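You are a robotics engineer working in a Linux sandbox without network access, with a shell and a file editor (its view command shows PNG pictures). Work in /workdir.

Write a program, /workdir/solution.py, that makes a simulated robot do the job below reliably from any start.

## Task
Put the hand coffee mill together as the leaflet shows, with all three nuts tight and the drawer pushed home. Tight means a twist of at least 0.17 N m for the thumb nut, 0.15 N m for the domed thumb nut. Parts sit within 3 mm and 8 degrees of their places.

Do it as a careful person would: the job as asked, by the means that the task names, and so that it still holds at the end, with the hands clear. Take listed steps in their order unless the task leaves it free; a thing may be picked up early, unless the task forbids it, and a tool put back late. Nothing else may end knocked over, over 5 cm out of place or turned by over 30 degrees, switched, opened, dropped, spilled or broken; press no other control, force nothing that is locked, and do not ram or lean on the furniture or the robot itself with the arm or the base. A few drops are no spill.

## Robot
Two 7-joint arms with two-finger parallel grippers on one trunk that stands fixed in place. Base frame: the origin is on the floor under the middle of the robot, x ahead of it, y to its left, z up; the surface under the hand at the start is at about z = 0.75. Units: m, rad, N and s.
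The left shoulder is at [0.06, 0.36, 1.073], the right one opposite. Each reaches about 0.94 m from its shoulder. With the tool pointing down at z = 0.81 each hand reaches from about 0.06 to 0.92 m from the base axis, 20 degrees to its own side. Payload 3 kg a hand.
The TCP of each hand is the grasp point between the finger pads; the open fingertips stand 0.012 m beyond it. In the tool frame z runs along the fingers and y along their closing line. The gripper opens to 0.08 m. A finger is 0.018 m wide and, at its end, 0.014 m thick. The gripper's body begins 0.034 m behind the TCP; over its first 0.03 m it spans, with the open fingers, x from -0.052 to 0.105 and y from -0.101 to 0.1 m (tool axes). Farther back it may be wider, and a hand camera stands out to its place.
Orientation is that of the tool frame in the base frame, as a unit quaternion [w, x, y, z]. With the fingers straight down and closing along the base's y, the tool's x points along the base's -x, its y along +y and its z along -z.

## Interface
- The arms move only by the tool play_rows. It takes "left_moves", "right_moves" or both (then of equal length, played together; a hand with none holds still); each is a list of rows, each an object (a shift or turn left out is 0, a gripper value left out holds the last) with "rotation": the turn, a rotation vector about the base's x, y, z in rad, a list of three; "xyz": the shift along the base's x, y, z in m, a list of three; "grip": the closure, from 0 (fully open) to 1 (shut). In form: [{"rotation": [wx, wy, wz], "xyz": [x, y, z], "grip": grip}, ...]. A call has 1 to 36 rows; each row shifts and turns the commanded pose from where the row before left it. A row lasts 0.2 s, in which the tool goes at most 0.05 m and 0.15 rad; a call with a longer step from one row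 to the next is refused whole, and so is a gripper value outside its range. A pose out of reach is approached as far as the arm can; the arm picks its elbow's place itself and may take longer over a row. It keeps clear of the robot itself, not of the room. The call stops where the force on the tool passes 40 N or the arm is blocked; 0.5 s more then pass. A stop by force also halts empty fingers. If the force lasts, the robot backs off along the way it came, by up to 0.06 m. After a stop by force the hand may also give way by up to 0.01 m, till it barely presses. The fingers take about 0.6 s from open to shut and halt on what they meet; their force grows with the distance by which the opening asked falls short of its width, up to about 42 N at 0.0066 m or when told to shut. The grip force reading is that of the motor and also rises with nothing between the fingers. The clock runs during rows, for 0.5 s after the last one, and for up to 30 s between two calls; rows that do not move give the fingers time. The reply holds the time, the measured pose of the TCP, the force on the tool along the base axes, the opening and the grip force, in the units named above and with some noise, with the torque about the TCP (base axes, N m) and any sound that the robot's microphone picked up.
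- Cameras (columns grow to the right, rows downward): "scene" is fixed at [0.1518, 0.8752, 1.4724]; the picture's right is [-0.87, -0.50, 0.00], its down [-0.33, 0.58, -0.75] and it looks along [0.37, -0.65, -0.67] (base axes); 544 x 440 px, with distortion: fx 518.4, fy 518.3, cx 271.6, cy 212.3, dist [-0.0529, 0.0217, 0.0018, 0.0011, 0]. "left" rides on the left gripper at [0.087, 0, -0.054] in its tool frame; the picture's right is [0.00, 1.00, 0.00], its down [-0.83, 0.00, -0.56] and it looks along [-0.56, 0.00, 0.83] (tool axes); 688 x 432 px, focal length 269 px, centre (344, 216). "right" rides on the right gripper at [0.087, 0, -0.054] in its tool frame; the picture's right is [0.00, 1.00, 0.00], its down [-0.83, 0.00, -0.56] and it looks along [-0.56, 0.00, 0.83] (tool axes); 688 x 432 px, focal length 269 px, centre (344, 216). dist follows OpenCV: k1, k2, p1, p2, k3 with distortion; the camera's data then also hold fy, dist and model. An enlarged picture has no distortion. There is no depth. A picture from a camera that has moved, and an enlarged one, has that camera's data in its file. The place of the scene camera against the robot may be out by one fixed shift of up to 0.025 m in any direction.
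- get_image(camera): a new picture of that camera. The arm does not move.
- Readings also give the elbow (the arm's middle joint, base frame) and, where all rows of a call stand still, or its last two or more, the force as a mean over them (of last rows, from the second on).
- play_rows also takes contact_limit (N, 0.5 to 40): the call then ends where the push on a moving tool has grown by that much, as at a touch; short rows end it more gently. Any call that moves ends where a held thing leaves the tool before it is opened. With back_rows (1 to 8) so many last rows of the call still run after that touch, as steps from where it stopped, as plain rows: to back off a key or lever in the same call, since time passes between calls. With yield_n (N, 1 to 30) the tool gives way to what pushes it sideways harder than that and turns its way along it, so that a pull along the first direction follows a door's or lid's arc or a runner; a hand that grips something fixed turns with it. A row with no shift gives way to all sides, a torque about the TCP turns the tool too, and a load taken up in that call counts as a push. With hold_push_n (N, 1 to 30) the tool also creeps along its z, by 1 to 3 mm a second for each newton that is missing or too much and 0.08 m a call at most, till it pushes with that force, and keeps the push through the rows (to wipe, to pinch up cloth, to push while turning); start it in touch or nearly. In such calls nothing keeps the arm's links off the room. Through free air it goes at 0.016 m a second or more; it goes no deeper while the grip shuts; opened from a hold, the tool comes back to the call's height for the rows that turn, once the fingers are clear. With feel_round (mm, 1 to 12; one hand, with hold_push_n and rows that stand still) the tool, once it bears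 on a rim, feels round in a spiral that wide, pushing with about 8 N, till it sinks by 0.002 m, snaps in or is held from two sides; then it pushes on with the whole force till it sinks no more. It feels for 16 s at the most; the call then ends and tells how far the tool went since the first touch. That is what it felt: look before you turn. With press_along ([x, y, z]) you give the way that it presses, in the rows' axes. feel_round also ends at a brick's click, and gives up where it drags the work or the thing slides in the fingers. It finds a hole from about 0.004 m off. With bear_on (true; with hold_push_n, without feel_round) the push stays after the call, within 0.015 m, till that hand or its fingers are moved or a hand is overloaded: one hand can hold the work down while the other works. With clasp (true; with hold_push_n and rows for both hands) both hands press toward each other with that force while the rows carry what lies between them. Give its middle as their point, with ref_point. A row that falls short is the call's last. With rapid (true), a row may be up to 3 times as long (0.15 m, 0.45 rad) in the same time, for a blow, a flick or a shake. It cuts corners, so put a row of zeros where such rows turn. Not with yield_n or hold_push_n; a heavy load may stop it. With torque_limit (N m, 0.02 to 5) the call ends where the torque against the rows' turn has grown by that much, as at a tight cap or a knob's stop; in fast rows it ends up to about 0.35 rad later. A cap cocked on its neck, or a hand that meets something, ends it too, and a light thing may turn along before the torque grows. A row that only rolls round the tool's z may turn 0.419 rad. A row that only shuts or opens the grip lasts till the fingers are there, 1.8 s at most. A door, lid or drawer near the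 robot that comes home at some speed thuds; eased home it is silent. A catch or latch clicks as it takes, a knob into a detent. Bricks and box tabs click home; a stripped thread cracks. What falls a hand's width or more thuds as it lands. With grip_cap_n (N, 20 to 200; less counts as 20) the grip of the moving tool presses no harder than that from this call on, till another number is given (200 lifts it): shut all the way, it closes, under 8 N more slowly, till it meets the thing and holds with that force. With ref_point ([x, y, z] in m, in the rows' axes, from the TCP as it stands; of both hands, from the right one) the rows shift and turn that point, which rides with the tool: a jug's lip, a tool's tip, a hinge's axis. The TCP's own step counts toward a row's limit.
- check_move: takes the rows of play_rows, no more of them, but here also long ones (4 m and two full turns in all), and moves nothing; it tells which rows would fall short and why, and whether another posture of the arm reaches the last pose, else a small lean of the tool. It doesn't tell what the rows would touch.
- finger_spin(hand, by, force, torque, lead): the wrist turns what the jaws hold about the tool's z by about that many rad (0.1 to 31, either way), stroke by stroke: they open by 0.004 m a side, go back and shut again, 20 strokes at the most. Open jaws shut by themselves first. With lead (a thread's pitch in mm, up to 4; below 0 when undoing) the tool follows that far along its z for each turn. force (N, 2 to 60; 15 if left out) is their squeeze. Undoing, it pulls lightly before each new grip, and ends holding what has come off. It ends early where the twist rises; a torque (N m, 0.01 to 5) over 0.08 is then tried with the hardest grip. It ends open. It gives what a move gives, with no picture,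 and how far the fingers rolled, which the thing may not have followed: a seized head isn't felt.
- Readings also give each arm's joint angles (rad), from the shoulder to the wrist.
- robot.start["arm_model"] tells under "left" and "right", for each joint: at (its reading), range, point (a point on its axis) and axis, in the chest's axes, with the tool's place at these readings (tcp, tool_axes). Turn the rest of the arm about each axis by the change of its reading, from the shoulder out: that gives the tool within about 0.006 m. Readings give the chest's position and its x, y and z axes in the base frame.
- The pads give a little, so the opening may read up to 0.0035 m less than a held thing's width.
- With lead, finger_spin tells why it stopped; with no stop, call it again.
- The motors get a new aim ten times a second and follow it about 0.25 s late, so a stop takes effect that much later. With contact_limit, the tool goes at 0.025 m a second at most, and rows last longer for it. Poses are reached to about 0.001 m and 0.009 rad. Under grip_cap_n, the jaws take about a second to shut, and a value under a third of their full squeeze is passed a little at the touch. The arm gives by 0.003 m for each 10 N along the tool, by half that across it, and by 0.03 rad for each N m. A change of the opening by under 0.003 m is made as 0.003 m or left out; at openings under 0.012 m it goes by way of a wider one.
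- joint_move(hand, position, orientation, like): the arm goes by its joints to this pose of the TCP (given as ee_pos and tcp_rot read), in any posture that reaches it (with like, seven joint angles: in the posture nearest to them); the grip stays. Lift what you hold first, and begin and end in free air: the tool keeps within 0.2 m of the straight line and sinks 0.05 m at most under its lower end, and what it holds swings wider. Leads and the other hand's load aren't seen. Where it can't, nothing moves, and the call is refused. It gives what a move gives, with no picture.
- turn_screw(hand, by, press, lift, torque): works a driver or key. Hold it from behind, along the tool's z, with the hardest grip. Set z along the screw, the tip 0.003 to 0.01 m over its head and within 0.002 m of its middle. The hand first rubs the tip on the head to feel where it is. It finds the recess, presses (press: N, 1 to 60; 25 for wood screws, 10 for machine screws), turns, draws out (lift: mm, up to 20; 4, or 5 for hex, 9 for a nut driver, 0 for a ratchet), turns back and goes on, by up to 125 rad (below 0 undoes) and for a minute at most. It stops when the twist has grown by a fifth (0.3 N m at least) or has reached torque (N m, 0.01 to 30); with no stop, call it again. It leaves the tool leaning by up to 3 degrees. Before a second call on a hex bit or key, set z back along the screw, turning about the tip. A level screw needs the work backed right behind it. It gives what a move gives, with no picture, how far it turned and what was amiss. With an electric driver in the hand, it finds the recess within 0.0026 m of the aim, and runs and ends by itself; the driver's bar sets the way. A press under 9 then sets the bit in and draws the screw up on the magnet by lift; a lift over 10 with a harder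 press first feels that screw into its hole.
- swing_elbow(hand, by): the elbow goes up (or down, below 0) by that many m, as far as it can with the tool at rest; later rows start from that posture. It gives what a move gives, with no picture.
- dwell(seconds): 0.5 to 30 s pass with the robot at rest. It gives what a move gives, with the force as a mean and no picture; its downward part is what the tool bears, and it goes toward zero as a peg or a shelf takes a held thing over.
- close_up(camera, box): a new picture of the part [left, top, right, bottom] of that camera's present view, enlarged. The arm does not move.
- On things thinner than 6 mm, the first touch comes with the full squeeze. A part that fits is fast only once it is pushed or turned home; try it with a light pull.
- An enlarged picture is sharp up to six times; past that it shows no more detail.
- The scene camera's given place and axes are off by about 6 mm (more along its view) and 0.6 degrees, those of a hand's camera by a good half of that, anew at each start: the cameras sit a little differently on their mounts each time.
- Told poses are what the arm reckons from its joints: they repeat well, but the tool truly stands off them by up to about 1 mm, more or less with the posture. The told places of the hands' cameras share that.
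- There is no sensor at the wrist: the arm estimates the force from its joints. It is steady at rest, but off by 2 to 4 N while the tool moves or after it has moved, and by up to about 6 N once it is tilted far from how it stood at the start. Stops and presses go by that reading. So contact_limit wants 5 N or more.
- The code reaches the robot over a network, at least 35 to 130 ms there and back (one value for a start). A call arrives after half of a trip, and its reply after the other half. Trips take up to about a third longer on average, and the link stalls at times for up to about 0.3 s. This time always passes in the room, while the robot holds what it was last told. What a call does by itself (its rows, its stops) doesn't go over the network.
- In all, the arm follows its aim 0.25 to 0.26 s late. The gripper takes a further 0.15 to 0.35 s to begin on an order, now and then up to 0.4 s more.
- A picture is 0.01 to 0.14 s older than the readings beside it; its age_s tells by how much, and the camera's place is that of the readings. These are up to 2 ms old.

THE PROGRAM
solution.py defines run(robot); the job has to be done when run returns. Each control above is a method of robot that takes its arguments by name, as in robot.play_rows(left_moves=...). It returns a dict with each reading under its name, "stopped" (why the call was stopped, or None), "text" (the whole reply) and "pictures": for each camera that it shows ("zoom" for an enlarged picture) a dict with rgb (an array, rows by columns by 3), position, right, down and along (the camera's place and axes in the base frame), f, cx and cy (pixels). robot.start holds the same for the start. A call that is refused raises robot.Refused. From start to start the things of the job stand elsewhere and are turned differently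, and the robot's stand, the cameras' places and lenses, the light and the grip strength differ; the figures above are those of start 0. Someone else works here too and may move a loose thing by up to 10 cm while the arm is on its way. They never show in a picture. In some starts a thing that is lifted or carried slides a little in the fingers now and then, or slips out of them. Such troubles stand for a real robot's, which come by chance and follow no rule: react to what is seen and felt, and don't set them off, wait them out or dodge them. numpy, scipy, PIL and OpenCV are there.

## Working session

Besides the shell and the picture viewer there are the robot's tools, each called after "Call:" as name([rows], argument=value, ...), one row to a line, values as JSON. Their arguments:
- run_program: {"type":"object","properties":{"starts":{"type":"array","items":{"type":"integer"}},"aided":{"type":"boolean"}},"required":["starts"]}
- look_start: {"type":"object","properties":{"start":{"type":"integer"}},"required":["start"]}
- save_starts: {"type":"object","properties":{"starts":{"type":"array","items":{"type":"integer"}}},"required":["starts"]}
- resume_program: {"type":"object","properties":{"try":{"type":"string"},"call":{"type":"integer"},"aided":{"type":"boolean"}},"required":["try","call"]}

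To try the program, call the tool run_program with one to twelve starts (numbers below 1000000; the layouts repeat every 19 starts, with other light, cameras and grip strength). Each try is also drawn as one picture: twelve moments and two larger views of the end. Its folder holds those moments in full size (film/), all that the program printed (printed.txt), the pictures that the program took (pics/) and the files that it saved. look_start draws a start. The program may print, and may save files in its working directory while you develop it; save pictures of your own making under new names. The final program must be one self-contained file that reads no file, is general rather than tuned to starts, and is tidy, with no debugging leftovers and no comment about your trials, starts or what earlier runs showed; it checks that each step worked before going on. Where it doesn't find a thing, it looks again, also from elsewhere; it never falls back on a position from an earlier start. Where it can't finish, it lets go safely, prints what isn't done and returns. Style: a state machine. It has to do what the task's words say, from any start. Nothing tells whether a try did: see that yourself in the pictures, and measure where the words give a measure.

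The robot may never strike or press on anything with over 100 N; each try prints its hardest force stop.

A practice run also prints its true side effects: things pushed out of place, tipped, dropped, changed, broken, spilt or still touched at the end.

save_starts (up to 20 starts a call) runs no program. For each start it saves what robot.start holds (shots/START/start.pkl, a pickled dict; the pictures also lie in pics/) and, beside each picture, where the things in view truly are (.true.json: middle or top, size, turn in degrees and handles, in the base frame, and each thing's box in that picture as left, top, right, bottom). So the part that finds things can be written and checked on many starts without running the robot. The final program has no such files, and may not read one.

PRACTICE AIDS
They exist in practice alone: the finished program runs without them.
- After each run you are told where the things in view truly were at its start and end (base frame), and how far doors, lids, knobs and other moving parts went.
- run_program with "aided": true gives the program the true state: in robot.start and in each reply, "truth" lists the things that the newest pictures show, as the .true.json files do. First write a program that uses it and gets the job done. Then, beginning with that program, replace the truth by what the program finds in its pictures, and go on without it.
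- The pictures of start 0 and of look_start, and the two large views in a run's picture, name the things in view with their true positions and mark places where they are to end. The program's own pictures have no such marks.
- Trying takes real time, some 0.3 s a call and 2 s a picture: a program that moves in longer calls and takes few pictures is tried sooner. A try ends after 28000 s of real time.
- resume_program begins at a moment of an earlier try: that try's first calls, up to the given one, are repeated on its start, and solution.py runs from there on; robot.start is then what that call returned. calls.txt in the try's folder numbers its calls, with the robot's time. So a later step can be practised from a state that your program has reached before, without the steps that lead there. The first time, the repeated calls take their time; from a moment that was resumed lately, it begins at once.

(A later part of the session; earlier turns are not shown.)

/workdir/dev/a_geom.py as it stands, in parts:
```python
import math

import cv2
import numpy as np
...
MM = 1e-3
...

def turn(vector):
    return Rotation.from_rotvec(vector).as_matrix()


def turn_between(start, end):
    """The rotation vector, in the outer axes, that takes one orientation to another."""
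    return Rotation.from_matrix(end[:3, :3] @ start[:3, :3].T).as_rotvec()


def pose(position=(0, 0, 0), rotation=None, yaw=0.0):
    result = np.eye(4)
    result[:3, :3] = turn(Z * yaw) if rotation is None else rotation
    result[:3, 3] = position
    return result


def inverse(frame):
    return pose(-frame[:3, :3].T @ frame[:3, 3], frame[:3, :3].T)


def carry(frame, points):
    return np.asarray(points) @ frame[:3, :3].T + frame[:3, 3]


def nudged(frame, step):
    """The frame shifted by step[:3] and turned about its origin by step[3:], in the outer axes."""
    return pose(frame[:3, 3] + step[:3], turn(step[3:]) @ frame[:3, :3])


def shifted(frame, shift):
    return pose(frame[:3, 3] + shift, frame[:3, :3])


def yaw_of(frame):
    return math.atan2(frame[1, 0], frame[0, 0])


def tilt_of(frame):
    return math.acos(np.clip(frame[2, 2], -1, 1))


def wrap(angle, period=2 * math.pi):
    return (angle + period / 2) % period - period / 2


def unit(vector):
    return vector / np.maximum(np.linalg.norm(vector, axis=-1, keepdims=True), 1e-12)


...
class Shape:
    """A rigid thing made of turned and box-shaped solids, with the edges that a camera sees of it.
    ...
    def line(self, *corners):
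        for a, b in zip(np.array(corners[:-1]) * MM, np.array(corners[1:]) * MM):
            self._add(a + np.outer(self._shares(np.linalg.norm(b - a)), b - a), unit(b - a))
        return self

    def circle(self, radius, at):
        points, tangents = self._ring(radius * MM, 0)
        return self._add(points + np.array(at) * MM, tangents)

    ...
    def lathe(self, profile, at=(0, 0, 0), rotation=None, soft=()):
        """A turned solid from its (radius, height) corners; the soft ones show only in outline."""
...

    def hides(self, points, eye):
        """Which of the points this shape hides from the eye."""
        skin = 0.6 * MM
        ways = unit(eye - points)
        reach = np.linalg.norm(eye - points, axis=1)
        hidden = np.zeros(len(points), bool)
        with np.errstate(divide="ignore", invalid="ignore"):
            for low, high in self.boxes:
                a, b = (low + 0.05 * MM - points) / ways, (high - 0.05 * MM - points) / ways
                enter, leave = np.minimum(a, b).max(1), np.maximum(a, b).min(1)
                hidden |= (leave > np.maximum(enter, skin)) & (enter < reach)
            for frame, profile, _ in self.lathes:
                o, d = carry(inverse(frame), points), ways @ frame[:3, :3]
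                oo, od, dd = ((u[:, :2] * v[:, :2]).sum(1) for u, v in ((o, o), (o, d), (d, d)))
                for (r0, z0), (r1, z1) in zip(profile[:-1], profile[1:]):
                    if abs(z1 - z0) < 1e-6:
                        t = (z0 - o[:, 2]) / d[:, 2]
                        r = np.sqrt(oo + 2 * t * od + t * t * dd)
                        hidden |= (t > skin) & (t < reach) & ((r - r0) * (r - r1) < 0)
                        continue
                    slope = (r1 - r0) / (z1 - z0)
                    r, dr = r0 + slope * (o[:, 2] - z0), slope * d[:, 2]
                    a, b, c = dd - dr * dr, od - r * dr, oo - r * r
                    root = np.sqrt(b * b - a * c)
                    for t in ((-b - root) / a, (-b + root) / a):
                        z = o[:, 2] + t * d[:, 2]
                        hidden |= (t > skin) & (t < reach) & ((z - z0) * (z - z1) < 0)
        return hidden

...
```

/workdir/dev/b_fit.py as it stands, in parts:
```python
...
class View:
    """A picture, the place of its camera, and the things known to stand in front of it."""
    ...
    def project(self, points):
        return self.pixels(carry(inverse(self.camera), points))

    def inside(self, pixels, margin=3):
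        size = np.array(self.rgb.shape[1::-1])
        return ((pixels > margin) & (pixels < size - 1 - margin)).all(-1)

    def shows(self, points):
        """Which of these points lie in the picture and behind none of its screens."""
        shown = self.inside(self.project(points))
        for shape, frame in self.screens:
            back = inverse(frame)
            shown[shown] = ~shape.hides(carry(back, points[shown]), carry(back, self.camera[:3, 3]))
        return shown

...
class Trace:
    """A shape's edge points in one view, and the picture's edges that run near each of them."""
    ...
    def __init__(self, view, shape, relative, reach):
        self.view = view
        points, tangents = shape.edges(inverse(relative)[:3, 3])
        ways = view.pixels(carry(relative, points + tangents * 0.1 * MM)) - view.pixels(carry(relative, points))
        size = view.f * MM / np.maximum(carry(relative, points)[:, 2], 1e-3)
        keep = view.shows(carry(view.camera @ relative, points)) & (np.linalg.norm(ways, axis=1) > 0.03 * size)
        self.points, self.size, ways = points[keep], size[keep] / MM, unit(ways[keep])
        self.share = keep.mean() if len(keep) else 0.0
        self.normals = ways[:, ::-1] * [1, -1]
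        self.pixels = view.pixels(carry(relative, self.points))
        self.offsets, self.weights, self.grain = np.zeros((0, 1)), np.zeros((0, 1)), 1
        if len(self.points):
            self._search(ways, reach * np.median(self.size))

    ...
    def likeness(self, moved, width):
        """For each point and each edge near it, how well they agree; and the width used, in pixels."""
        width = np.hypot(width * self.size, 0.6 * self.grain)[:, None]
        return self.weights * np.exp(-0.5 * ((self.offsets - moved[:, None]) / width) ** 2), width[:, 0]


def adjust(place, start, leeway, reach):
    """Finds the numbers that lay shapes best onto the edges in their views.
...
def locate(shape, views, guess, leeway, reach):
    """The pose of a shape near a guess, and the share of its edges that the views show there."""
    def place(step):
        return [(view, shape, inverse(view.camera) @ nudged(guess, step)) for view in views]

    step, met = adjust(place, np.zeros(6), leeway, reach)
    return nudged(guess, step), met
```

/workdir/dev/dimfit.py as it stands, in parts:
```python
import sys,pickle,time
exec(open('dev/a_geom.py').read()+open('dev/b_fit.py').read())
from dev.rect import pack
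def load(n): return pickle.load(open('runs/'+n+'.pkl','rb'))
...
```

```bash
cd /workdir; python3 - <<'EOF'
s=open('dev/a_geom.py').read()
s=s.replace("import math\n","import math\nfrom functools import cached_property\n")
a=s.index('    def hides(self'); b=s.index('        skin = 0.6')
s=s[:a]+'''    @cached_property
    def cloud(self):
        """Points all over the surface, for keeping clear of it."""
        gap, patches = 3 * max(self.spacing, 1.6 * MM), []
        for low, high in self.boxes:
            ticks = [np.linspace(a, b, 2 + int((b - a) / gap)) for a, b in zip(low, high)]
            grid = np.stack(np.meshgrid(*ticks), -1).reshape(-1, 3)
            patches.append(grid[((grid == low) | (grid == high)).any(1)])
        for frame, profile, _ in self.lathes:
            for a, b in zip(profile[:-1], profile[1:]):
                for radius, height in np.linspace(a, b, 2 + int(np.linalg.norm(b - a) / gap))[1:]:
                    angle = np.linspace(0, 2 * math.pi, 6 + int(2 * math.pi * radius / gap), endpoint=False)
                    ring = np.stack([radius * np.cos(angle), radius * np.sin(angle), height + 0 * angle], 1)
                    patches.append(carry(frame, ring))
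        return np.vstack(patches)

    @cached_property
    def bounds(self):
        return np.array([self.cloud.min(0), self.cloud.max(0)])

    def hides(self, points, eye):
        """Which of the points this shape hides from the eye."""
        middle, radius = self.bounds.mean(0), np.linalg.norm(np.ptp(self.bounds, axis=0)) / 2
        hidden = np.linalg.norm(np.cross(unit(eye - points), middle - eye), axis=1) < radius
        if hidden.any():
            hidden[hidden] = self._blocks(points[hidden], eye)
        return hidden

    def _blocks(self, points, eye):
'''+s[b:]
s=s.replace('''def turn(vector):
    return Rotation.from_rotvec(vector).as_matrix()
''','''def turn(vector):
    return cv2.Rodrigues(np.asarray(vector, float))[0]
''')
open('dev/a_geom.py','w').write(s)
s=open('dev/b_fit.py').read()
s=s.replace('''    def shows(self, points):
        """Which of these points lie in the picture and behind none of its screens."""
        shown = self.inside(self.project(points))
        for shape, frame in self.screens:
            back = inverse(frame)
            shown[shown] = ~shape.hides(carry(back, points[shown]), carry(back, self.camera[:3, 3]))
''','''    def shows(self, points, own=None):
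        """Which of these points lie in the picture and behind none of its screens but their own."""
        shown = self.inside(self.project(points))
        for shape, frame in self.screens:
            if shape is not own:
                back = inverse(frame)
                shown[shown] = ~shape.hides(carry(back, points[shown]), carry(back, self.camera[:3, 3]))
''').replace("keep = view.shows(carry(view.camera @ relative, points)) & (np.linalg.norm(ways, axis=1) > 0.03 * size)","keep = view.shows(carry(view.camera @ relative, points), shape)\n        keep &= np.linalg.norm(ways, axis=1) > 0.03 * size")
open('dev/b_fit.py','w').write(s)
EOF
cat > dev/c_parts.py <<'EOF'


# --------------------------------------------------------------------------- the mill's parts

TABLE = 0.75
LID = 87                    # height of the case's top, mm
STUD = 58.1                 # the studs stand this far out along both axes, mm


def cap(radius, foot, top, steps=6):
    """The corners of a rounded top."""
    angles = np.linspace(0, math.pi / 2, steps)[:-1]
    return [(radius * math.cos(a), foot + (top - foot) * math.sin(a)) for a in angles] + [(0, top)]


def case_shape():
    """The drawer's opening faces -y."""
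    shape = Shape(2.0).box((-73.9, 73.9), (-73.9, 73.9), (75.4, LID)).circle(24.4, (0, 0, LID))
    shape.box((-73.5, 73.5), (-73.5, 73.5), (0, 12), edges=False)
    shape.box((-64, 64), (-64, 64), (12, 75.4), edges=False)
    for side in (-1, 1):
        shape.line(*[(side * x, y, LID) for x, y in ((24.5, 6.3), (33.6, 6.3), (33.6, -6.3), (24.5, -6.3))])
        shape.lathe([(2.9, LID), (2.9, 103.5), (2, 105.2), (0, 105.2)], (side * STUD, side * STUD, 0), soft=(1,))
    return shape


def opening_shape():
    """The drawer's opening and the name plate over it."""
    shape = Shape(1.5).line((-41.2, -64.2, 13), (-41.2, -64.2, 51.5), (41.2, -64.2, 51.5), (41.2, -64.2, 13))
    return shape.line((-25, -64.6, 70), (-25, -64.6, 57.5), (25, -64.6, 57.5), (25, -64.6, 70))


def spindle_shape():
    shape = Shape(0.7).lathe([(0, 0), (4, 0), (4, 13.2), (16.6, 13.2), (7.7, 37.2), (4.92, 37.2), (4.92, 96.2),
                              (0, 96.2)])
    shape.box((-3.25, 3.25), (-3.25, 3.25), (96.2, 105.2))
    return shape.lathe([(2.85, 105.2), (2.85, 115.7), (1.9, 117.3), (0, 117.3)], soft=(1,))


def ring_shape():
    shape = Shape(1.0).lathe([(15, 0), (22.5, 0), (23.5, 1), (23.5, 30), (22.5, 31), (18.45, 31), (12.9, 18), (15, 0)],
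                             soft=(6,))
    for side in (-1, 1):
        shape.box((side * 22.8, side * 32.5), (-5, 5), (16, 20))
    return shape


def hopper_shape():
    shape = Shape(1.2).lathe([(24.4, 0), (34.1, 0), (34.1, 3.9), (27.6, 3.9), (27.6, 9.2), (41.3, 39.9), (38.05, 39.9),
                              (24.4, 8.4), (24.4, 0)], soft=(4, 7))
    shape.lathe([(5.4, 27), (11, 27), (11, 52.9), (10, 53.9), (5.4, 53.9), (5.4, 27)])
    for side in (-1, 1):
        shape.box((side * 32, side * 93), (-11, 11), (0, 3.5)).circle(4, (side * 82.2, 0, 3.5))
    return shape


def nut_shape():
    return Shape(0.6).lathe([(3.3, 0), (6.7, 0), (6.7, 8), (12.53, 8), (12.53, 17), (11.5, 18), (3.3, 18), (3.3, 0)])


def collar_shape():
    return Shape(0.7).lathe([(6.1, 0), (15, 0), (16, 1), (16, 7), (15, 8), (6.1, 8), (5.55, 4), (6.1, 0)], soft=(6,))


def crank_shape():
    """The hub lies at the origin, the knob along +x."""
    shape = Shape(0.8).lathe([(0, 0), (10.45, 0), (10.45, 9.4), (9.85, 10), (0, 10)])
    shape.line(*[(3.7 * x, 3.7 * y, 10) for x, y in ((1, 1), (-1, 1), (-1, -1), (1, -1), (1, 1))])
    shape.box((8.5, 91.9), (-5.6, 5.6), (4, 7.8))
    knob = [(0, 0), (5, 0), (5, 4), (6, 7.8), (6, 16.5), (9.8, 17.5), (12.85, 20.5)] + cap(12.85, 31.6, 38)
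    return shape.lathe(knob, (85, 0, 0), soft=range(4, 12))


def dome_shape():
    return Shape(0.6).lathe([(0, 0), (12.53, 0), (12.53, 13.2)] + cap(12.2, 13.2, 19.5, 7), soft=range(4, 9))


def drawer_shape():
    """The origin lies at the foot of the front's inner face, and the knob points along -y."""
    shape = Shape(2.0).box((-44.7, 44.7), (-7.6, 0), (0, 42)).box((-40, 40), (111.4, 116.2), (0, 36))
    shape.box((-35.2, 35.2), (0, 111.4), (0, 5))
    for side in (-1, 1):
        shape.box((side * 40, side * 35.2), (0, 111.4), (0, 36))
    knob = [(3.9, 0), (3.9, 7.5), (8.7, 10.4), (8.7, 17.7), (6.7, 19.2), (0, 19.2)]
    return shape.lathe(knob, (0, -7.6, 21), turn(X * math.pi / 2), soft=(2, 3))
EOF
cat > dev/d_arm.py <<'EOF'


# --------------------------------------------------------------------------- the arms

DOWN = np.diag([-1.0, 1.0, -1.0])
CAMERA = pose((0.0866, 0, -0.0539), turn(-Y * 0.5975) @ turn(Z * math.pi / 2))
SPAN = 0.08                 # the widest opening


def stance(position, heading, lean=0.0):
    """A tool pose with a level closing line. With heading 0 the camera is on the robot's side of the hand;
    a lean above 0 raises the camera."""
    return pose(position, turn(Z * heading) @ turn(Y * lean) @ DOWN)


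def heading_of(tool):
    return math.atan2(-tool[0, 1], tool[1, 1])


def tip_drop(lean):
    """How far the lowest corner of a finger lies under the TCP."""
    return (12 * math.cos(lean) + 8 * abs(math.sin(lean))) * MM


def hand_shape(opening):
    """The fingers, the body with its side box, and the camera, in the tool's axes."""
    shape, gap = Shape(3.0), opening / 2 / MM
    for side in (-1, 1):
        for width, inner, outer, ends in ((9.3, 0, 14.5, (-6.6, 12)), (10.5, 7, 21, (-16, -6.6)),
                                          (10.8, 12, 28, (-34, -16))):
            shape.box((-width, width), (side * (gap + inner), side * (gap + outer)), ends, edges=False)
    shape.box((-22, 22), (-101, 101), (-60, -34), edges=False).box((-32, 32), (-104, 104), (-125, -60), edges=False)
    return shape.box((-52, -22), (-25, 25), (-90, -45), edges=False)


CAMERA_BOXES = np.array([[(70, -16, -72), (106, 16, -35)], [(22, -8, -100), (70, 8, -62)]]) * MM


def gap_to_boxes(points, boxes):
    """The least distance from any of the points to any of the boxes; below 0 inside one."""
    if not len(points):
        return 1.0
    least = 1.0
    for low, high in boxes:
        out = np.maximum(low - points, points - high)
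        near = out[out.max(1) < min(least, 0.05)]
        if len(near):
            least = min(least, (np.linalg.norm(np.maximum(near, 0), axis=1) + np.minimum(near.max(1), 0)).min())
    return least


def gap_to_rod(points, a, b, radius):
    share = np.clip((points - a) @ (b - a) / max((b - a) @ (b - a), 1e-9), 0, 1)
    return np.linalg.norm(points - a - np.outer(share, b - a), axis=1).min(initial=1.0) - radius


class Arm:
    """One arm: its readings, its joints' geometry, its camera, and the calls that move it."""

    def __init__(self, robot, side):
        self.robot, self.side = robot, side
        self.reading = robot.start
        model = robot.start["arm_model"][side]
        chest = pose(robot.start["chest position"], np.array(robot.start["chest axes"]).T)
        self.rest, self.limits = np.array(model["at"]), np.array(model["range"])
        self.pivots, self.axes = carry(chest, model["point"]), unit(np.array(model["axis"]) @ chest[:3, :3].T)
        self.tool_at_rest = self.tool
        self.mount = np.eye(4)

    # ---- readings

    def read(self, name):
        return np.array(self.reading[f"{self.side}_{name}"])

    @property
    def tool(self):
        w, x, y, z = self.read("tcp_rot")
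        return pose(self.read("ee_pos"), Rotation.from_quat([x, y, z, w]).as_matrix())

    @property
    def joints(self):
        return self.read("joint angles")

    @property
    def opening(self):
        return float(self.read("opening"))

    # ---- geometry

    def links(self, joints):
        """The tool's pose, and each joint's place and axis, at these angles."""
        rotation, shift, pivots, axes = np.eye(3), np.zeros(3), [], []
        for pivot, axis, angle in zip(self.pivots, self.axes, joints - self.rest):
            pivots.append(rotation @ pivot + shift)
            axes.append(rotation @ axis)
            rotation = rotation @ turn(axis * angle)
            shift = pivots[-1] - rotation @ pivot
        return pose(shift, rotation) @ self.tool_at_rest, np.array(pivots), np.array(axes)

    def bearing(self, position):
        x, y, _ = position - self.pivots[0]
        return math.atan2(y, x)

    def solve(self, target, seed=None, margin=0.1):
        """Joint angles for a tool pose, elbow up and well inside the limits; None if there are none."""
        low, high = self.limits[:, 0] + margin, self.limits[:, 1] - margin
        if np.linalg.norm(carry(target, -0.207 * Z) - self.pivots[0]) > 0.81:
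            return None
        if seed is None:
            bearing = self.bearing(carry(target, -0.2 * Z))
            middle = self.limits[6].mean()
            roll = (heading_of(target) - bearing) * np.sign(self.axes[6, 2])
            seed = [bearing * np.sign(self.axes[0, 2]), 0.2, 0, 2.0, 0, 1.0, middle + wrap(roll - middle)]
        joints = np.clip(seed, low, high)
        for round_ in range(40):
            tool, pivots, axes = self.links(joints)
            error = np.r_[target[:3, 3] - tool[:3, 3], 0.3 * turn_between(tool, target)]
            if round_ > 2 and np.linalg.norm(error) < 0.2 * MM:
                return joints if joints[3] > 0.68 else None
            jacobian = np.vstack([np.cross(axes, tool[:3, 3] - pivots).T, 0.3 * axes.T])
            wish = np.zeros(7)
            wish[2] = -0.5 * joints[2] if round_ < 8 else 0
            step = wish + jacobian.T @ np.linalg.solve(jacobian @ jacobian.T + 1e-4 * np.eye(6),
                                                       error - jacobian @ wish)
            joints = np.clip(joints + step / max(1, np.abs(step).max() / 0.5), low, high)
        return None

    def winding(self, tool, joints):
        """The tool's heading, with the whole turns that the wrist's last joint stands at."""
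        rough = self.bearing(carry(tool, -0.2 * Z)) + joints[6] * np.sign(self.axes[6, 2])
        return rough + wrap(heading_of(tool) - rough)

    def clearance(self, tool, joints, opening, cloud, load=None):
        """How near the hand, its load and the forearm come to the points of a cloud."""
        local = carry(inverse(tool), cloud)
        near = local[np.linalg.norm(local + 0.04 * Z, axis=1) < 0.19]
        gaps = [gap_to_boxes(near, [*hand_shape(opening).boxes, *CAMERA_BOXES]),
                gap_to_rod(local, -0.15 * Z, -0.23 * Z, 0.052)]
        if joints is not None:
            pivots = self.links(joints)[1]
            gaps += [gap_to_rod(cloud, pivots[4], pivots[3], 0.072), min(pivots[3:5, 2]) - 0.075 - TABLE]
        if load is not None:
            shape, held = load
            gaps.append(gap_to_boxes(carry(inverse(held), local), [shape.bounds]))
        corners = [(x, y, -0.035) for x in (-0.022, 0.022) for y in (-0.101, 0.101)]
        corners += [(0.1, 0, -0.036), (0.106, 0, -0.06), (-0.052, 0, -0.045), (-0.052, 0, -0.09)]
        return min(*gaps, carry(tool, corners)[:, 2].min() - TABLE)

    # ---- calls

    def call(self, name, **arguments):
        reply = getattr(self.robot, name)(**arguments)
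        if f"{self.side}_ee_pos" in reply:
            self.reading = reply
        return reply

    def play(self, rows, **options):
        """Plays rows; returns why they were stopped, or None."""
        for first in range(0, len(rows), 36):
            stopped = self.call("play_rows", **{f"{self.side}_moves": rows[first:first + 36]}, **options)["stopped"]
            if stopped:
                return stopped
        return None

    @staticmethod
    def between(start, end, swing=None, stride=0.04, angle=0.13):
        """Poses along a straight way, the last of them its end; swing is the change of heading."""
        if swing is None:
            swing = wrap(heading_of(end) - heading_of(start))
        shift, rest = end[:3, 3] - start[:3, 3], turn_between(start, turn(-Z * swing) @ end[:3, :3])
        count = math.ceil(max(np.linalg.norm(shift) / stride, math.hypot(swing, np.linalg.norm(rest)) / angle, 1))
        return [pose(start[:3, 3] + s * shift, turn(Z * s * swing) @ turn(s * rest) @ start[:3, :3])
                for s in np.arange(1, count + 1) / count]

    def follow(self, poses, opening=None, **options):
        poses = [self.tool, *poses]
        rows = [{"xyz": (b[:3, 3] - a[:3, 3]).tolist(), "rotation": turn_between(a, b).tolist()}
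                for a, b in zip(poses[:-1], poses[1:])]
        if opening is not None:
            rows[0]["grip"] = float(np.clip(1 - opening / SPAN, 0, 1))
        return self.play(rows, **options)

    def go(self, target, stride=0.02, **options):
        return self.follow(self.between(self.tool, target, stride=stride), **options)

    def shift(self, shift, stride=0.02, **options):
        return self.go(shifted(self.tool, shift), stride, **options)

    def settle(self, target, tolerance=0.25 * MM):
        """Goes to a pose nearby and takes up what the arm falls short of it."""
        for _ in range(3):
            stopped = self.go(target)
            if stopped or np.linalg.norm(self.tool[:3, 3] - target[:3, 3]) < tolerance:
                return stopped
        return None

    def grip(self, opening):
        self.play([{"grip": float(np.clip(1 - opening / SPAN, 0, 1))}])

    def look(self, points=None):
        """A picture of the hand's camera, enlarged round the points if there are any."""
        if points is None:
            picture = self.call("get_image", camera=self.side)["pictures"][self.side]
        else:
            lens = self.robot.start["pictures"][self.side]
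            size = np.array(lens["rgb"].shape[1::-1])
            seen = carry(inverse(self.tool @ CAMERA @ self.mount), points)
            pixels = np.clip([lens["cx"], lens["cy"]] + lens["f"] * seen[:, :2] / np.maximum(seen[:, 2:], 0.01), 0, size)
            half = size / 2 * np.clip((np.ptp(pixels, axis=0) / size).max(), 1 / 6, 0.99)
            middle = np.clip((pixels.min(0) + pixels.max(0)) / 2, half, size - half)
            box = [int(round(v)) for v in (*(middle - half), *(middle + half))]
            picture = self.call("close_up", camera=self.side, box=box)["pictures"]["zoom"]
        view = View(picture, self.mount)
        view.tool = view.told @ inverse(CAMERA)
        view.screens = [(hand_shape(self.opening), view.tool)]
        return view
EOF
cat > dev/z_debug.py <<'EOF'


# ---- development only
import pickle
_N=[0]
def _draw(placed,tag):
    ims={}
    for view,shape,rel in placed:
        if id(view) not in ims: ims[id(view)]=(255*(view.rgb[:,:,::-1]/255.)**0.7).astype(np.uint8).copy()
        im=ims[id(view)]; t=Trace(view,shape,rel,0.6*MM)
        if len(t.points):
            m=t.likeness(np.zeros(len(t.points)),0.2*MM)[0].max(1)
            for (u,v),k in zip(t.pixels,m): cv2.circle(im,(int(u*16),int(v*16)),12,(0,255,0) if k>0.4 else (0,0,255),-1,cv2.LINE_AA,4)
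    for k,im in enumerate(ims.values()): cv2.imwrite('d%03d_%s%d.jpg'%(_N[0],tag,k),im,[1,88])
    _N[0]+=1
def show(tag,views,things): _draw([(v,s,inverse(v.camera)@T) for v in views for s,T in things],tag)
def fmt(T): return '[%.2f %.2f %.2f] yaw %.1f tilt %.2f'%(*(T[:3,3]/MM),math.degrees(yaw_of(T)),math.degrees(tilt_of(T)))
def state(arm,tag=''):
    r=arm.reading; s=arm.side
    print('  ',tag,'t',r['t'],'p',r[s+'_ee_pos'],'F',r[s+'_ft_force'],'M',r[s+'_wrist_torque'],'open',r[s+'_opening'],r[s+'_finger_force'],'q',np.round(r[s+'_joint angles'],2).tolist(),'|',r['stopped'],{k:v for k,v in r.items() if not k.startswith(('left_','right_','chest','left joints','right joints')) and k not in('t','text','stopped','truth','pictures','arm_model')})
EOF
cat > dev/x1.py <<'EOF'

SH=dict(case=case_shape(),spindle=spindle_shape(),ring=ring_shape(),hopper=hopper_shape(),nut0=nut_shape(),nut1=nut_shape(),collar=collar_shape(),crank=crank_shape(),dome=dome_shape(),drawer=drawer_shape())
NM={'mill case':'case','burr spindle':'spindle','ring burr':'ring','hopper':'hopper','thumb nut':'nut','thrust collar':'collar','crank':'crank','domed thumb nut':'dome','grounds drawer':'drawer'}
FLAT=[.004,.004,.001,.002,.002,.05]
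class X1:
    def __init__(s,robot):
        s.a=Arm(robot,'left'); s.b=Arm(robot,'right'); s.P={}; s.held=None
        for t in robot.start['truth']:
            n=NM.get(t['name'])
            if n=='nut': n='nut1' if 'nut0' in s.P else 'nut0'
            if n: s.P[n]=pose(t['centre'][:2]+[TABLE],yaw=math.radians(t['yaw']))@pose({'crank':(-.0438,0,0),'drawer':(0,-.0447,0)}.get(n,(0,0,0)))
    def look(s,pts,a=None):
        v=(a or s.a).look(pts)
        v.screens+=[(SH[n],T) for n,T in s.P.items() if not(s.held and n==s.held[0])]
        if s.held: v.screens.append((SH[s.held[0]],v.tool@s.held[1]))
        return v
    def box(s,n,T,m=0.006):
        c=carry(T,SH[n].cloud); return np.vstack([c+m*d for d in (X,-X,Y,-Y)])
    def travel(s,T,z=0.98,opening=None,a=None):
        a=a or s.a; t0=a.tool; q=a.solve(T); assert q is not None,'no ik'
        sw=a.winding(T,q)-a.winding(t0,a.joints)
        A=shifted(t0,Z*max(0,z-t0[2,3])); B=shifted(T,Z*max(0,z-T[2,3]))
        st=a.follow(a.between(t0,A)+a.between(A,B,sw)+a.between(B,T,stride=.03),opening)
        print('  travel err',((a.tool[:3,3]-T[:3,3])/MM).round(2),turn_between(T,a.tool).round(4),'dq',(a.joints-q).round(2),st)
    def calib(s):
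        a=s.a; C=s.P['case']; vs=[]; b=a.bearing(C[:3,3])
        for h,l in((0,0),(1.3,0),(-1.3,0),(-2.6,0),(0,-.4)):
            T=stance(C[:3,3]+Z*.21,b+h,l)
            if l: T=shifted(T,-turn(Z*b)@X*.12)
            s.travel(T,0.9); vs.append(a.look(carry(C,[(x,y,.087) for x in(-.085,.085) for y in(-.085,.085)])))
        def place(x):
            M=nudged(np.eye(4),x[6:12]); return [(v,SH['case'],inverse(v.told@M)@nudged(C,x[:6])) for v in vs]
        x,m=adjust(place,np.zeros(12),[.01,.01,.003,.002,.002,.03,.004,.004,.004,.006,.006,.006],0.012)
        a.mount=nudged(np.eye(4),x[6:12]); s.P['case']=nudged(C,x[:6]); print('calib',x.round(5),m,fmt(s.P['case']))
    def cloud(s,skip): return np.vstack([carry(T,SH[n].cloud) for n,T in s.P.items() if n not in skip])
    def pick(s,n,grasps,width,ok=lambda g:True):
        a=s.a; cl=s.cloud([n]); best=None; op=min(SPAN,width+.016)
        for g in grasps:
            T=s.P[n]@g; q=a.solve(T)
            if q is None or not ok(g): continue
            c=min(a.clearance(shifted(T,Z*k),q,op,cl) for k in(0,.02,.05))
            sc=min(c,.02)*100-.1*abs(wrap(heading_of(T)))
            if best is None or sc>best[0]: best=(sc,g,c)
        g=best[1]; print('pick',n,'clear',best[2],'heading',heading_of(s.P[n]@g))
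        s.travel(shifted(s.P[n]@g,Z*(.05 if n!='spindle' else .06)),opening=op)
        v=s.look(s.box(n,s.P[n])); P,m=locate(SH[n],[v],s.P[n],FLAT,.004); show('pre_'+n,[v],[(SH[n],P)])
        print('  seen',fmt(P),m,'truth',fmt(s.P[n])); 
        if n in('nut0','nut1','collar','dome','spindle'): g=inverse(P)@pose(P[:3,3],s.P[n][:3,:3])@g
        s.P[n]=P
        T=shifted(P@g,a.tool[:3,3]-v.tool[:3,3])
        a.go(shifted(T,Z*.015)); a.settle(T); state(a,'down')
        a.grip(0); state(a,'shut')
        s.held=(n,inverse(g)); s.inhand('onTable')
        a.shift(Z*.03); s.inhand('lifted')
    def inhand(s,tag,v=None):
        n,H=s.held; a=s.a
        v=v or s.look(s.box(n,a.tool@H))
        P,m=locate(SH[n],[v],v.tool@H,[.003]*3+[.04]*3,.003); show('in_'+n,[v],[(SH[n],P)])
        H2=inverse(v.tool)@P; print('  inhand',tag,((H2[:3,3]-H[:3,3])/MM).round(2),np.degrees(turn_between(H,H2)).round(2),round(m,2)); s.held=(n,H2)
    def recase(s):
        v=s.look(carry(s.P['case'],[(x,y,.087) for x in(-.08,.08) for y in(-.08,.08)]))
        P,m=locate(SH['case'],[v],s.P['case'],[.003,.003,.002,.003,.003,.02],.003); show('case',[v],[(SH['case'],P)])
        print('  case',fmt(P),round(m,2)); 
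        D=P@inverse(s.P['case'])
        for n in s.on: s.P[n]=D@s.P[n]
        s.P['case']=P; return v
    def place(s,seats,lift,push=8,rel=.016):
        a=s.a; n,H=s.held; best=None; cl=s.cloud([n])
        for S in seats:
            T=s.P['case']@S@inverse(H); q=a.solve(T)
            if q is None or a.solve(shifted(T,Z*lift),q) is None: continue
            c=min(a.clearance(shifted(T,Z*k),q,a.opening+rel,cl) for k in(0,.02,.05))
            sc=min(c,.02)*100-.1*abs(q[6]+.6)
            if best is None or sc>best[0]: best=(sc,S,c)
        S=best[1]; print('place',n,'clear',best[2])
        s.travel(shifted(s.P['case']@S@inverse(H),Z*lift),z=1.0 if n!='spindle' else 1.03)
        s.inhand('over'); v=s.recase()
        T=shifted(s.P['case']@S@inverse(s.held[1]),a.tool[:3,3]-v.tool[:3,3])
        a.settle(shifted(T,Z*lift)); state(a,'aligned'); return S,T
    def down(s,T,push=8):
        a=s.a
        st=a.go(shifted(T,-Z*.003),stride=.004,contact_limit=push); state(a,'down'); print('  rest mm',((a.tool[:3,3]-T[:3,3])/MM).round(2))
    def release(s,rel=.016,up=.06):
        a=s.a; n,H=s.held; s.inhand('seated'); s.P[n]=a.tool@s.held[1]; s.held=None; s.on.append(n)
        a.grip(a.opening+rel); state(a,'open'); a.shift(Z*up)
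        s.recase(); s.check(n)
    def check(s,n):
        v=s.look(s.box(n,s.P[n])); P,m=locate(SH[n],[v],s.P[n],[.002]*3+[.03,.03,.2],.003); show('set_'+n,[v],[(SH[n],P)]); s.P[n]=P
        print('  placed',n,fmt(inverse(s.P['case'])@P),round(m,2))
def rounds(z,lean=0,n=24): return [stance(Z*(z*MM+tip_drop(lean)),k*2*math.pi/n,lean) for k in range(n)]
def seats(p,n,y0=0): return [pose(np.array(p)*MM,yaw=y0+k*2*math.pi/n) for k in range(n)]
def run(robot):
    x=X1(robot); a=x.a; x.on=[]
    x.travel(stance([.35,-.45,1.15],0),a=x.b)
    x.calib()
    x.pick('spindle',rounds(76),.01)
    S,T=x.place(seats((0,0,53.5),24),.04); x.down(T); x.release()
    x.pick('ring',rounds(21.5,.8),.047)
    S,T=x.place(seats((0,0,67),2),.11); x.down(T); x.release(up=.09); x.check('spindle')
    x.pick('hopper',rounds(42.5),.022)
    S,T=x.place(seats((0,0,87),2,math.pi/4),.09); x.down(T); x.release(rel=.012); x.check('spindle')
    x.pick('nut0',rounds(6.5),.025)
    S,T=x.place(seats((-STUD,-STUD,103),24),.012); x.down(T)
    pickle.dump((x.P,x.held,x.on,a.mount),open('st.pk','wb'))
    x.inhand('on stud')
EOF
cat dev/a_geom.py dev/b_fit.py dev/c_parts.py dev/d_arm.py dev/z_debug.py dev/x1.py > solution.py; python3 - <<'EOF'
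import pickle,time
exec(open('/workdir/solution.py').read())
class R: start=pickle.load(open('/workdir/shots/0/start.pkl','rb'))
print(CAMERA.round(4))
for side in('left','right'):
    a=Arm(R,side); t=time.time()
    for h in(0,1.5,-1.5,3,2.3):
        T=stance([.6,.1,.77],h,0.2); q=a.solve(T); print(q if q is None else (q.round(2),a.winding(T,q)))
    print(time.time()-t)
for n,s in SH.items(): print(n,len(s.cloud),len(s.points))
EOF
```

```text
[[ 0.     -0.8267 -0.5626  0.0866]
 [ 1.      0.      0.      0.    ]
 [ 0.     -0.5626  0.8267 -0.0539]
 [ 0.      0.      0.      1.    ]]
(array([0.41, 0.7 , 0.02, 1.85, 0.1 , 0.78, 0.36]), np.float64(1.1102230246251565e-16))
(array([0.32, 0.64, 0.11, 2.04, 0.3 , 0.42, 1.64]), np.float64(1.5000000000000002))
(array([ 0.53,  0.68, -0.06,  1.91, -0.21,  0.67, -0.84]), np.float64(-1.5))
(array([ 0.51,  0.63, -0.06,  2.12, -0.13,  0.2 , -2.7 ]), np.float64(-3.2831853071795853))
(array([ 0.26,  0.64,  0.16,  2.12, -0.05,  0.21, -3.55]), np.float64(-3.9831853071795864))
0.008853673934936523
(array([0.66, 0.99, 0.02, 1.29, 0.12, 1.02, 0.6 ]), np.float64(-1.1102230246251565e-16))
(array([ 0.75,  0.99, -0.03,  1.31, -0.14,  1.  , -0.68]), np.float64(1.5000000000000002))
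(array([0.66, 0.87, 0.04, 1.59, 0.25, 0.58, 1.97]), np.float64(-1.5000000000000002))
(array([ 0.78,  0.87, -0.07,  1.61, -0.2 ,  0.55, -2.1 ]), np.float64(3.0))
(array([ 0.78,  0.91, -0.05,  1.48, -0.23,  0.77, -1.39]), np.float64(2.3))
0.005608797073364258
case 5024 756
spindle 481 538
ring 652 969
hopper 1867 1864
nut0 212 590
nut1 212 590
collar 205 662
crank 532 890
dome 222 389
drawer 1827 1525
```

Call:
run_program(starts=[0], aided=true)

```text
start 0: the program ran to its end; ended at 121 s after 97 calls; force stops 0; side effects: mill nut is still touched; picture: runs/005_start0/film.png
truly, at the start (base frame, m): mill case middle [0.622, 0.269, 0.802], turned -2.0 degrees; burr spindle middle [0.753, 0.283, 0.808], turned -66.0 degrees; ring burr middle [0.444, 0.287, 0.765], turned -62.0 degrees; hopper middle [0.667, 0.592, 0.777], turned 71.0 degrees; thrust collar middle [0.552, 0.386, 0.754], turned -53.0 degrees; crank middle [0.488, 0.1, 0.769], turned 25.0 degrees; grounds drawer middle [0.495, -0.053, 0.771], turned 137.0 degrees; thumb nut middle [0.44, 0.187, 0.759], turned -108.0 degrees; thumb nut middle [0.771, 0.056, 0.759], turned 58.0 degrees; domed thumb nut middle [0.756, 0.195, 0.76], turned 28.0 degrees; vanilla syrup middle [0.628, -0.165, 0.816], turned -84.0 degrees; mint syrup middle [0.558, -0.24, 0.816], turned -87.0 degrees; cherry syrup middle [0.718, -0.245, 0.816], turned -98.0 degrees
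truly, at the end (base frame, m): mill case middle [0.624, 0.268, 0.802], turned -2.0 degrees; burr spindle middle [0.624, 0.268, 0.862], turned -104.0 degrees; ring burr middle [0.295, 0.298, 0.774], turned 155.0 degrees; hopper middle [0.625, 0.268, 0.864], turned 43.0 degrees; thrust collar middle [0.552, 0.386, 0.754], turned -53.0 degrees; crank middle [0.488, 0.1, 0.769], turned 25.0 degrees; grounds drawer middle [0.495, -0.053, 0.771], turned 137.0 degrees; thumb nut middle [0.565, 0.212, 0.859], turned 163.0 degrees; thumb nut middle [0.771, 0.056, 0.759], turned 58.0 degrees; domed thumb nut middle [0.756, 0.195, 0.76], turned 28.0 degrees; mill leaflet middle [0.918, 0.257, 0.883], turned -90.0 degrees; vanilla syrup middle [0.628, -0.165, 0.816], turned -84.0 degrees

  case [624.64 267.97 750.05] yaw -2.1 tilt 0.09 0.87
   aligned t 91.9 p [0.625, 0.2668, 0.9805] F [-0.5, -1.0, 0.9] M [-0.09, -0.07, 0.05] open 0.0209 42.2 q [-0.52, 0.23, 0.71, 2.08, -0.2, 0.9, -0.26] | None {}
   down t 97.6 p [0.6252, 0.2671, 0.8911] F [-0.9, 0.6, 2.3] M [0.1, -0.09, 0.01] open 0.0211 42.1 q [-0.44, 0.4, 0.61, 2.13, -0.35, 0.71, -0.15] | stopped in row 24 (left hand): the force on the tool changed by as much as was asked; the commanded pose now lies on the row's line, as far along as the tool got {'stopped in row 24 (left hand)': "the force on the tool changed by as much as was asked; the commanded pose now lies on the row's line, as far along as the tool got"}
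  rest mm [0.59 0.23 0.02]
  inhand seated [0.1  0.01 0.03] [-0.04  0.11 -0.06] 0.79
   open t 99.3 p [0.6251, 0.2671, 0.8911] F [-0.4, 0.4, 2.1] M [0.1, -0.1, 0.01] open 0.033 0.0 q [-0.44, 0.4, 0.61, 2.13, -0.35, 0.71, -0.15] | None {}
  case [624.49 267.66 750.25] yaw -1.9 tilt 0.10 0.77
  placed hopper [1.07 -0.15 86.93] yaw 45.1 tilt 0.15 0.81
  placed spindle [-0.21 0.51 55.47] yaw -102.0 tilt 0.58 0.67
pick nut0 clear 0.042499999999999954 heading -0.05235987755982999
  travel err [-0.3 -1.7  0.8] [ 0.      0.     -0.0016] dq [-0.79  0.07  0.7  -0.02 -0.49  0.05  0.35] None
  seen [440.24 187.02 750.57] yaw -108.0 tilt 0.00 0.8092644101403927 truth [440.00 187.00 750.00] yaw -108.0 tilt 0.00
   down t 108.7 p [0.439, 0.1861, 0.7694] F [1.3, 0.1, 1.9] M [0.17, 0.23, 0.21] open 0.0411 0.0 q [-0.17, 0.41, 0.44, 2.58, -0.76, 0.25, 0.93] | None {}
   shut t 109.9 p [0.4388, 0.1861, 0.7692] F [1.2, 0.3, 1.9] M [0.15, 0.23, 0.21] open 0.0235 42.0 q [-0.17, 0.41, 0.44, 2.58, -0.76, 0.25, 0.93] | None {}
  inhand onTable [ 0.09  0.18 -0.54] [-0.24  0.51  0.  ] 0.84
  inhand lifted [ 0.03 -0.01 -0.01] [ 0.04  0.06 -0.  ] 0.84
place nut0 clear 0.004678672731404099
  travel err [ 0.88 -0.82  0.06] [-0.0017 -0.0028  0.0141] dq [-0.64  0.06  0.62 -0.01 -0.3   0.02  0.22] None
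  inhand over [-0.01 -0.02  0.01] [ 0.02 -0.01 -0.  ] 0.84
  case [624.86 267.90 749.99] yaw -2.1 tilt 0.11 0.86
   aligned t 119.7 p [0.565, 0.2119, 0.8839] F [0.0, 0.2, 1.4] M [0.18, 0.05, 0.08] open 0.0235 42.0 q [-0.36, 0.29, 0.63, 2.3, -0.28, 0.62, -1.12] | None {}
   down t 121.1 p [0.5643, 0.2117, 0.8686] F [-0.7, 0.7, 2.0] M [0.02, 0.0, 0.0] open 0.0235 41.7 q [-0.34, 0.33, 0.61, 2.3, -0.31, 0.59, -1.11] | None {}
  rest mm [-0.06  0.05 -3.04]
  inhand on stud [-0.   -0.02  0.  ] [ 0.04  0.03 -0.  ] 0.84
```

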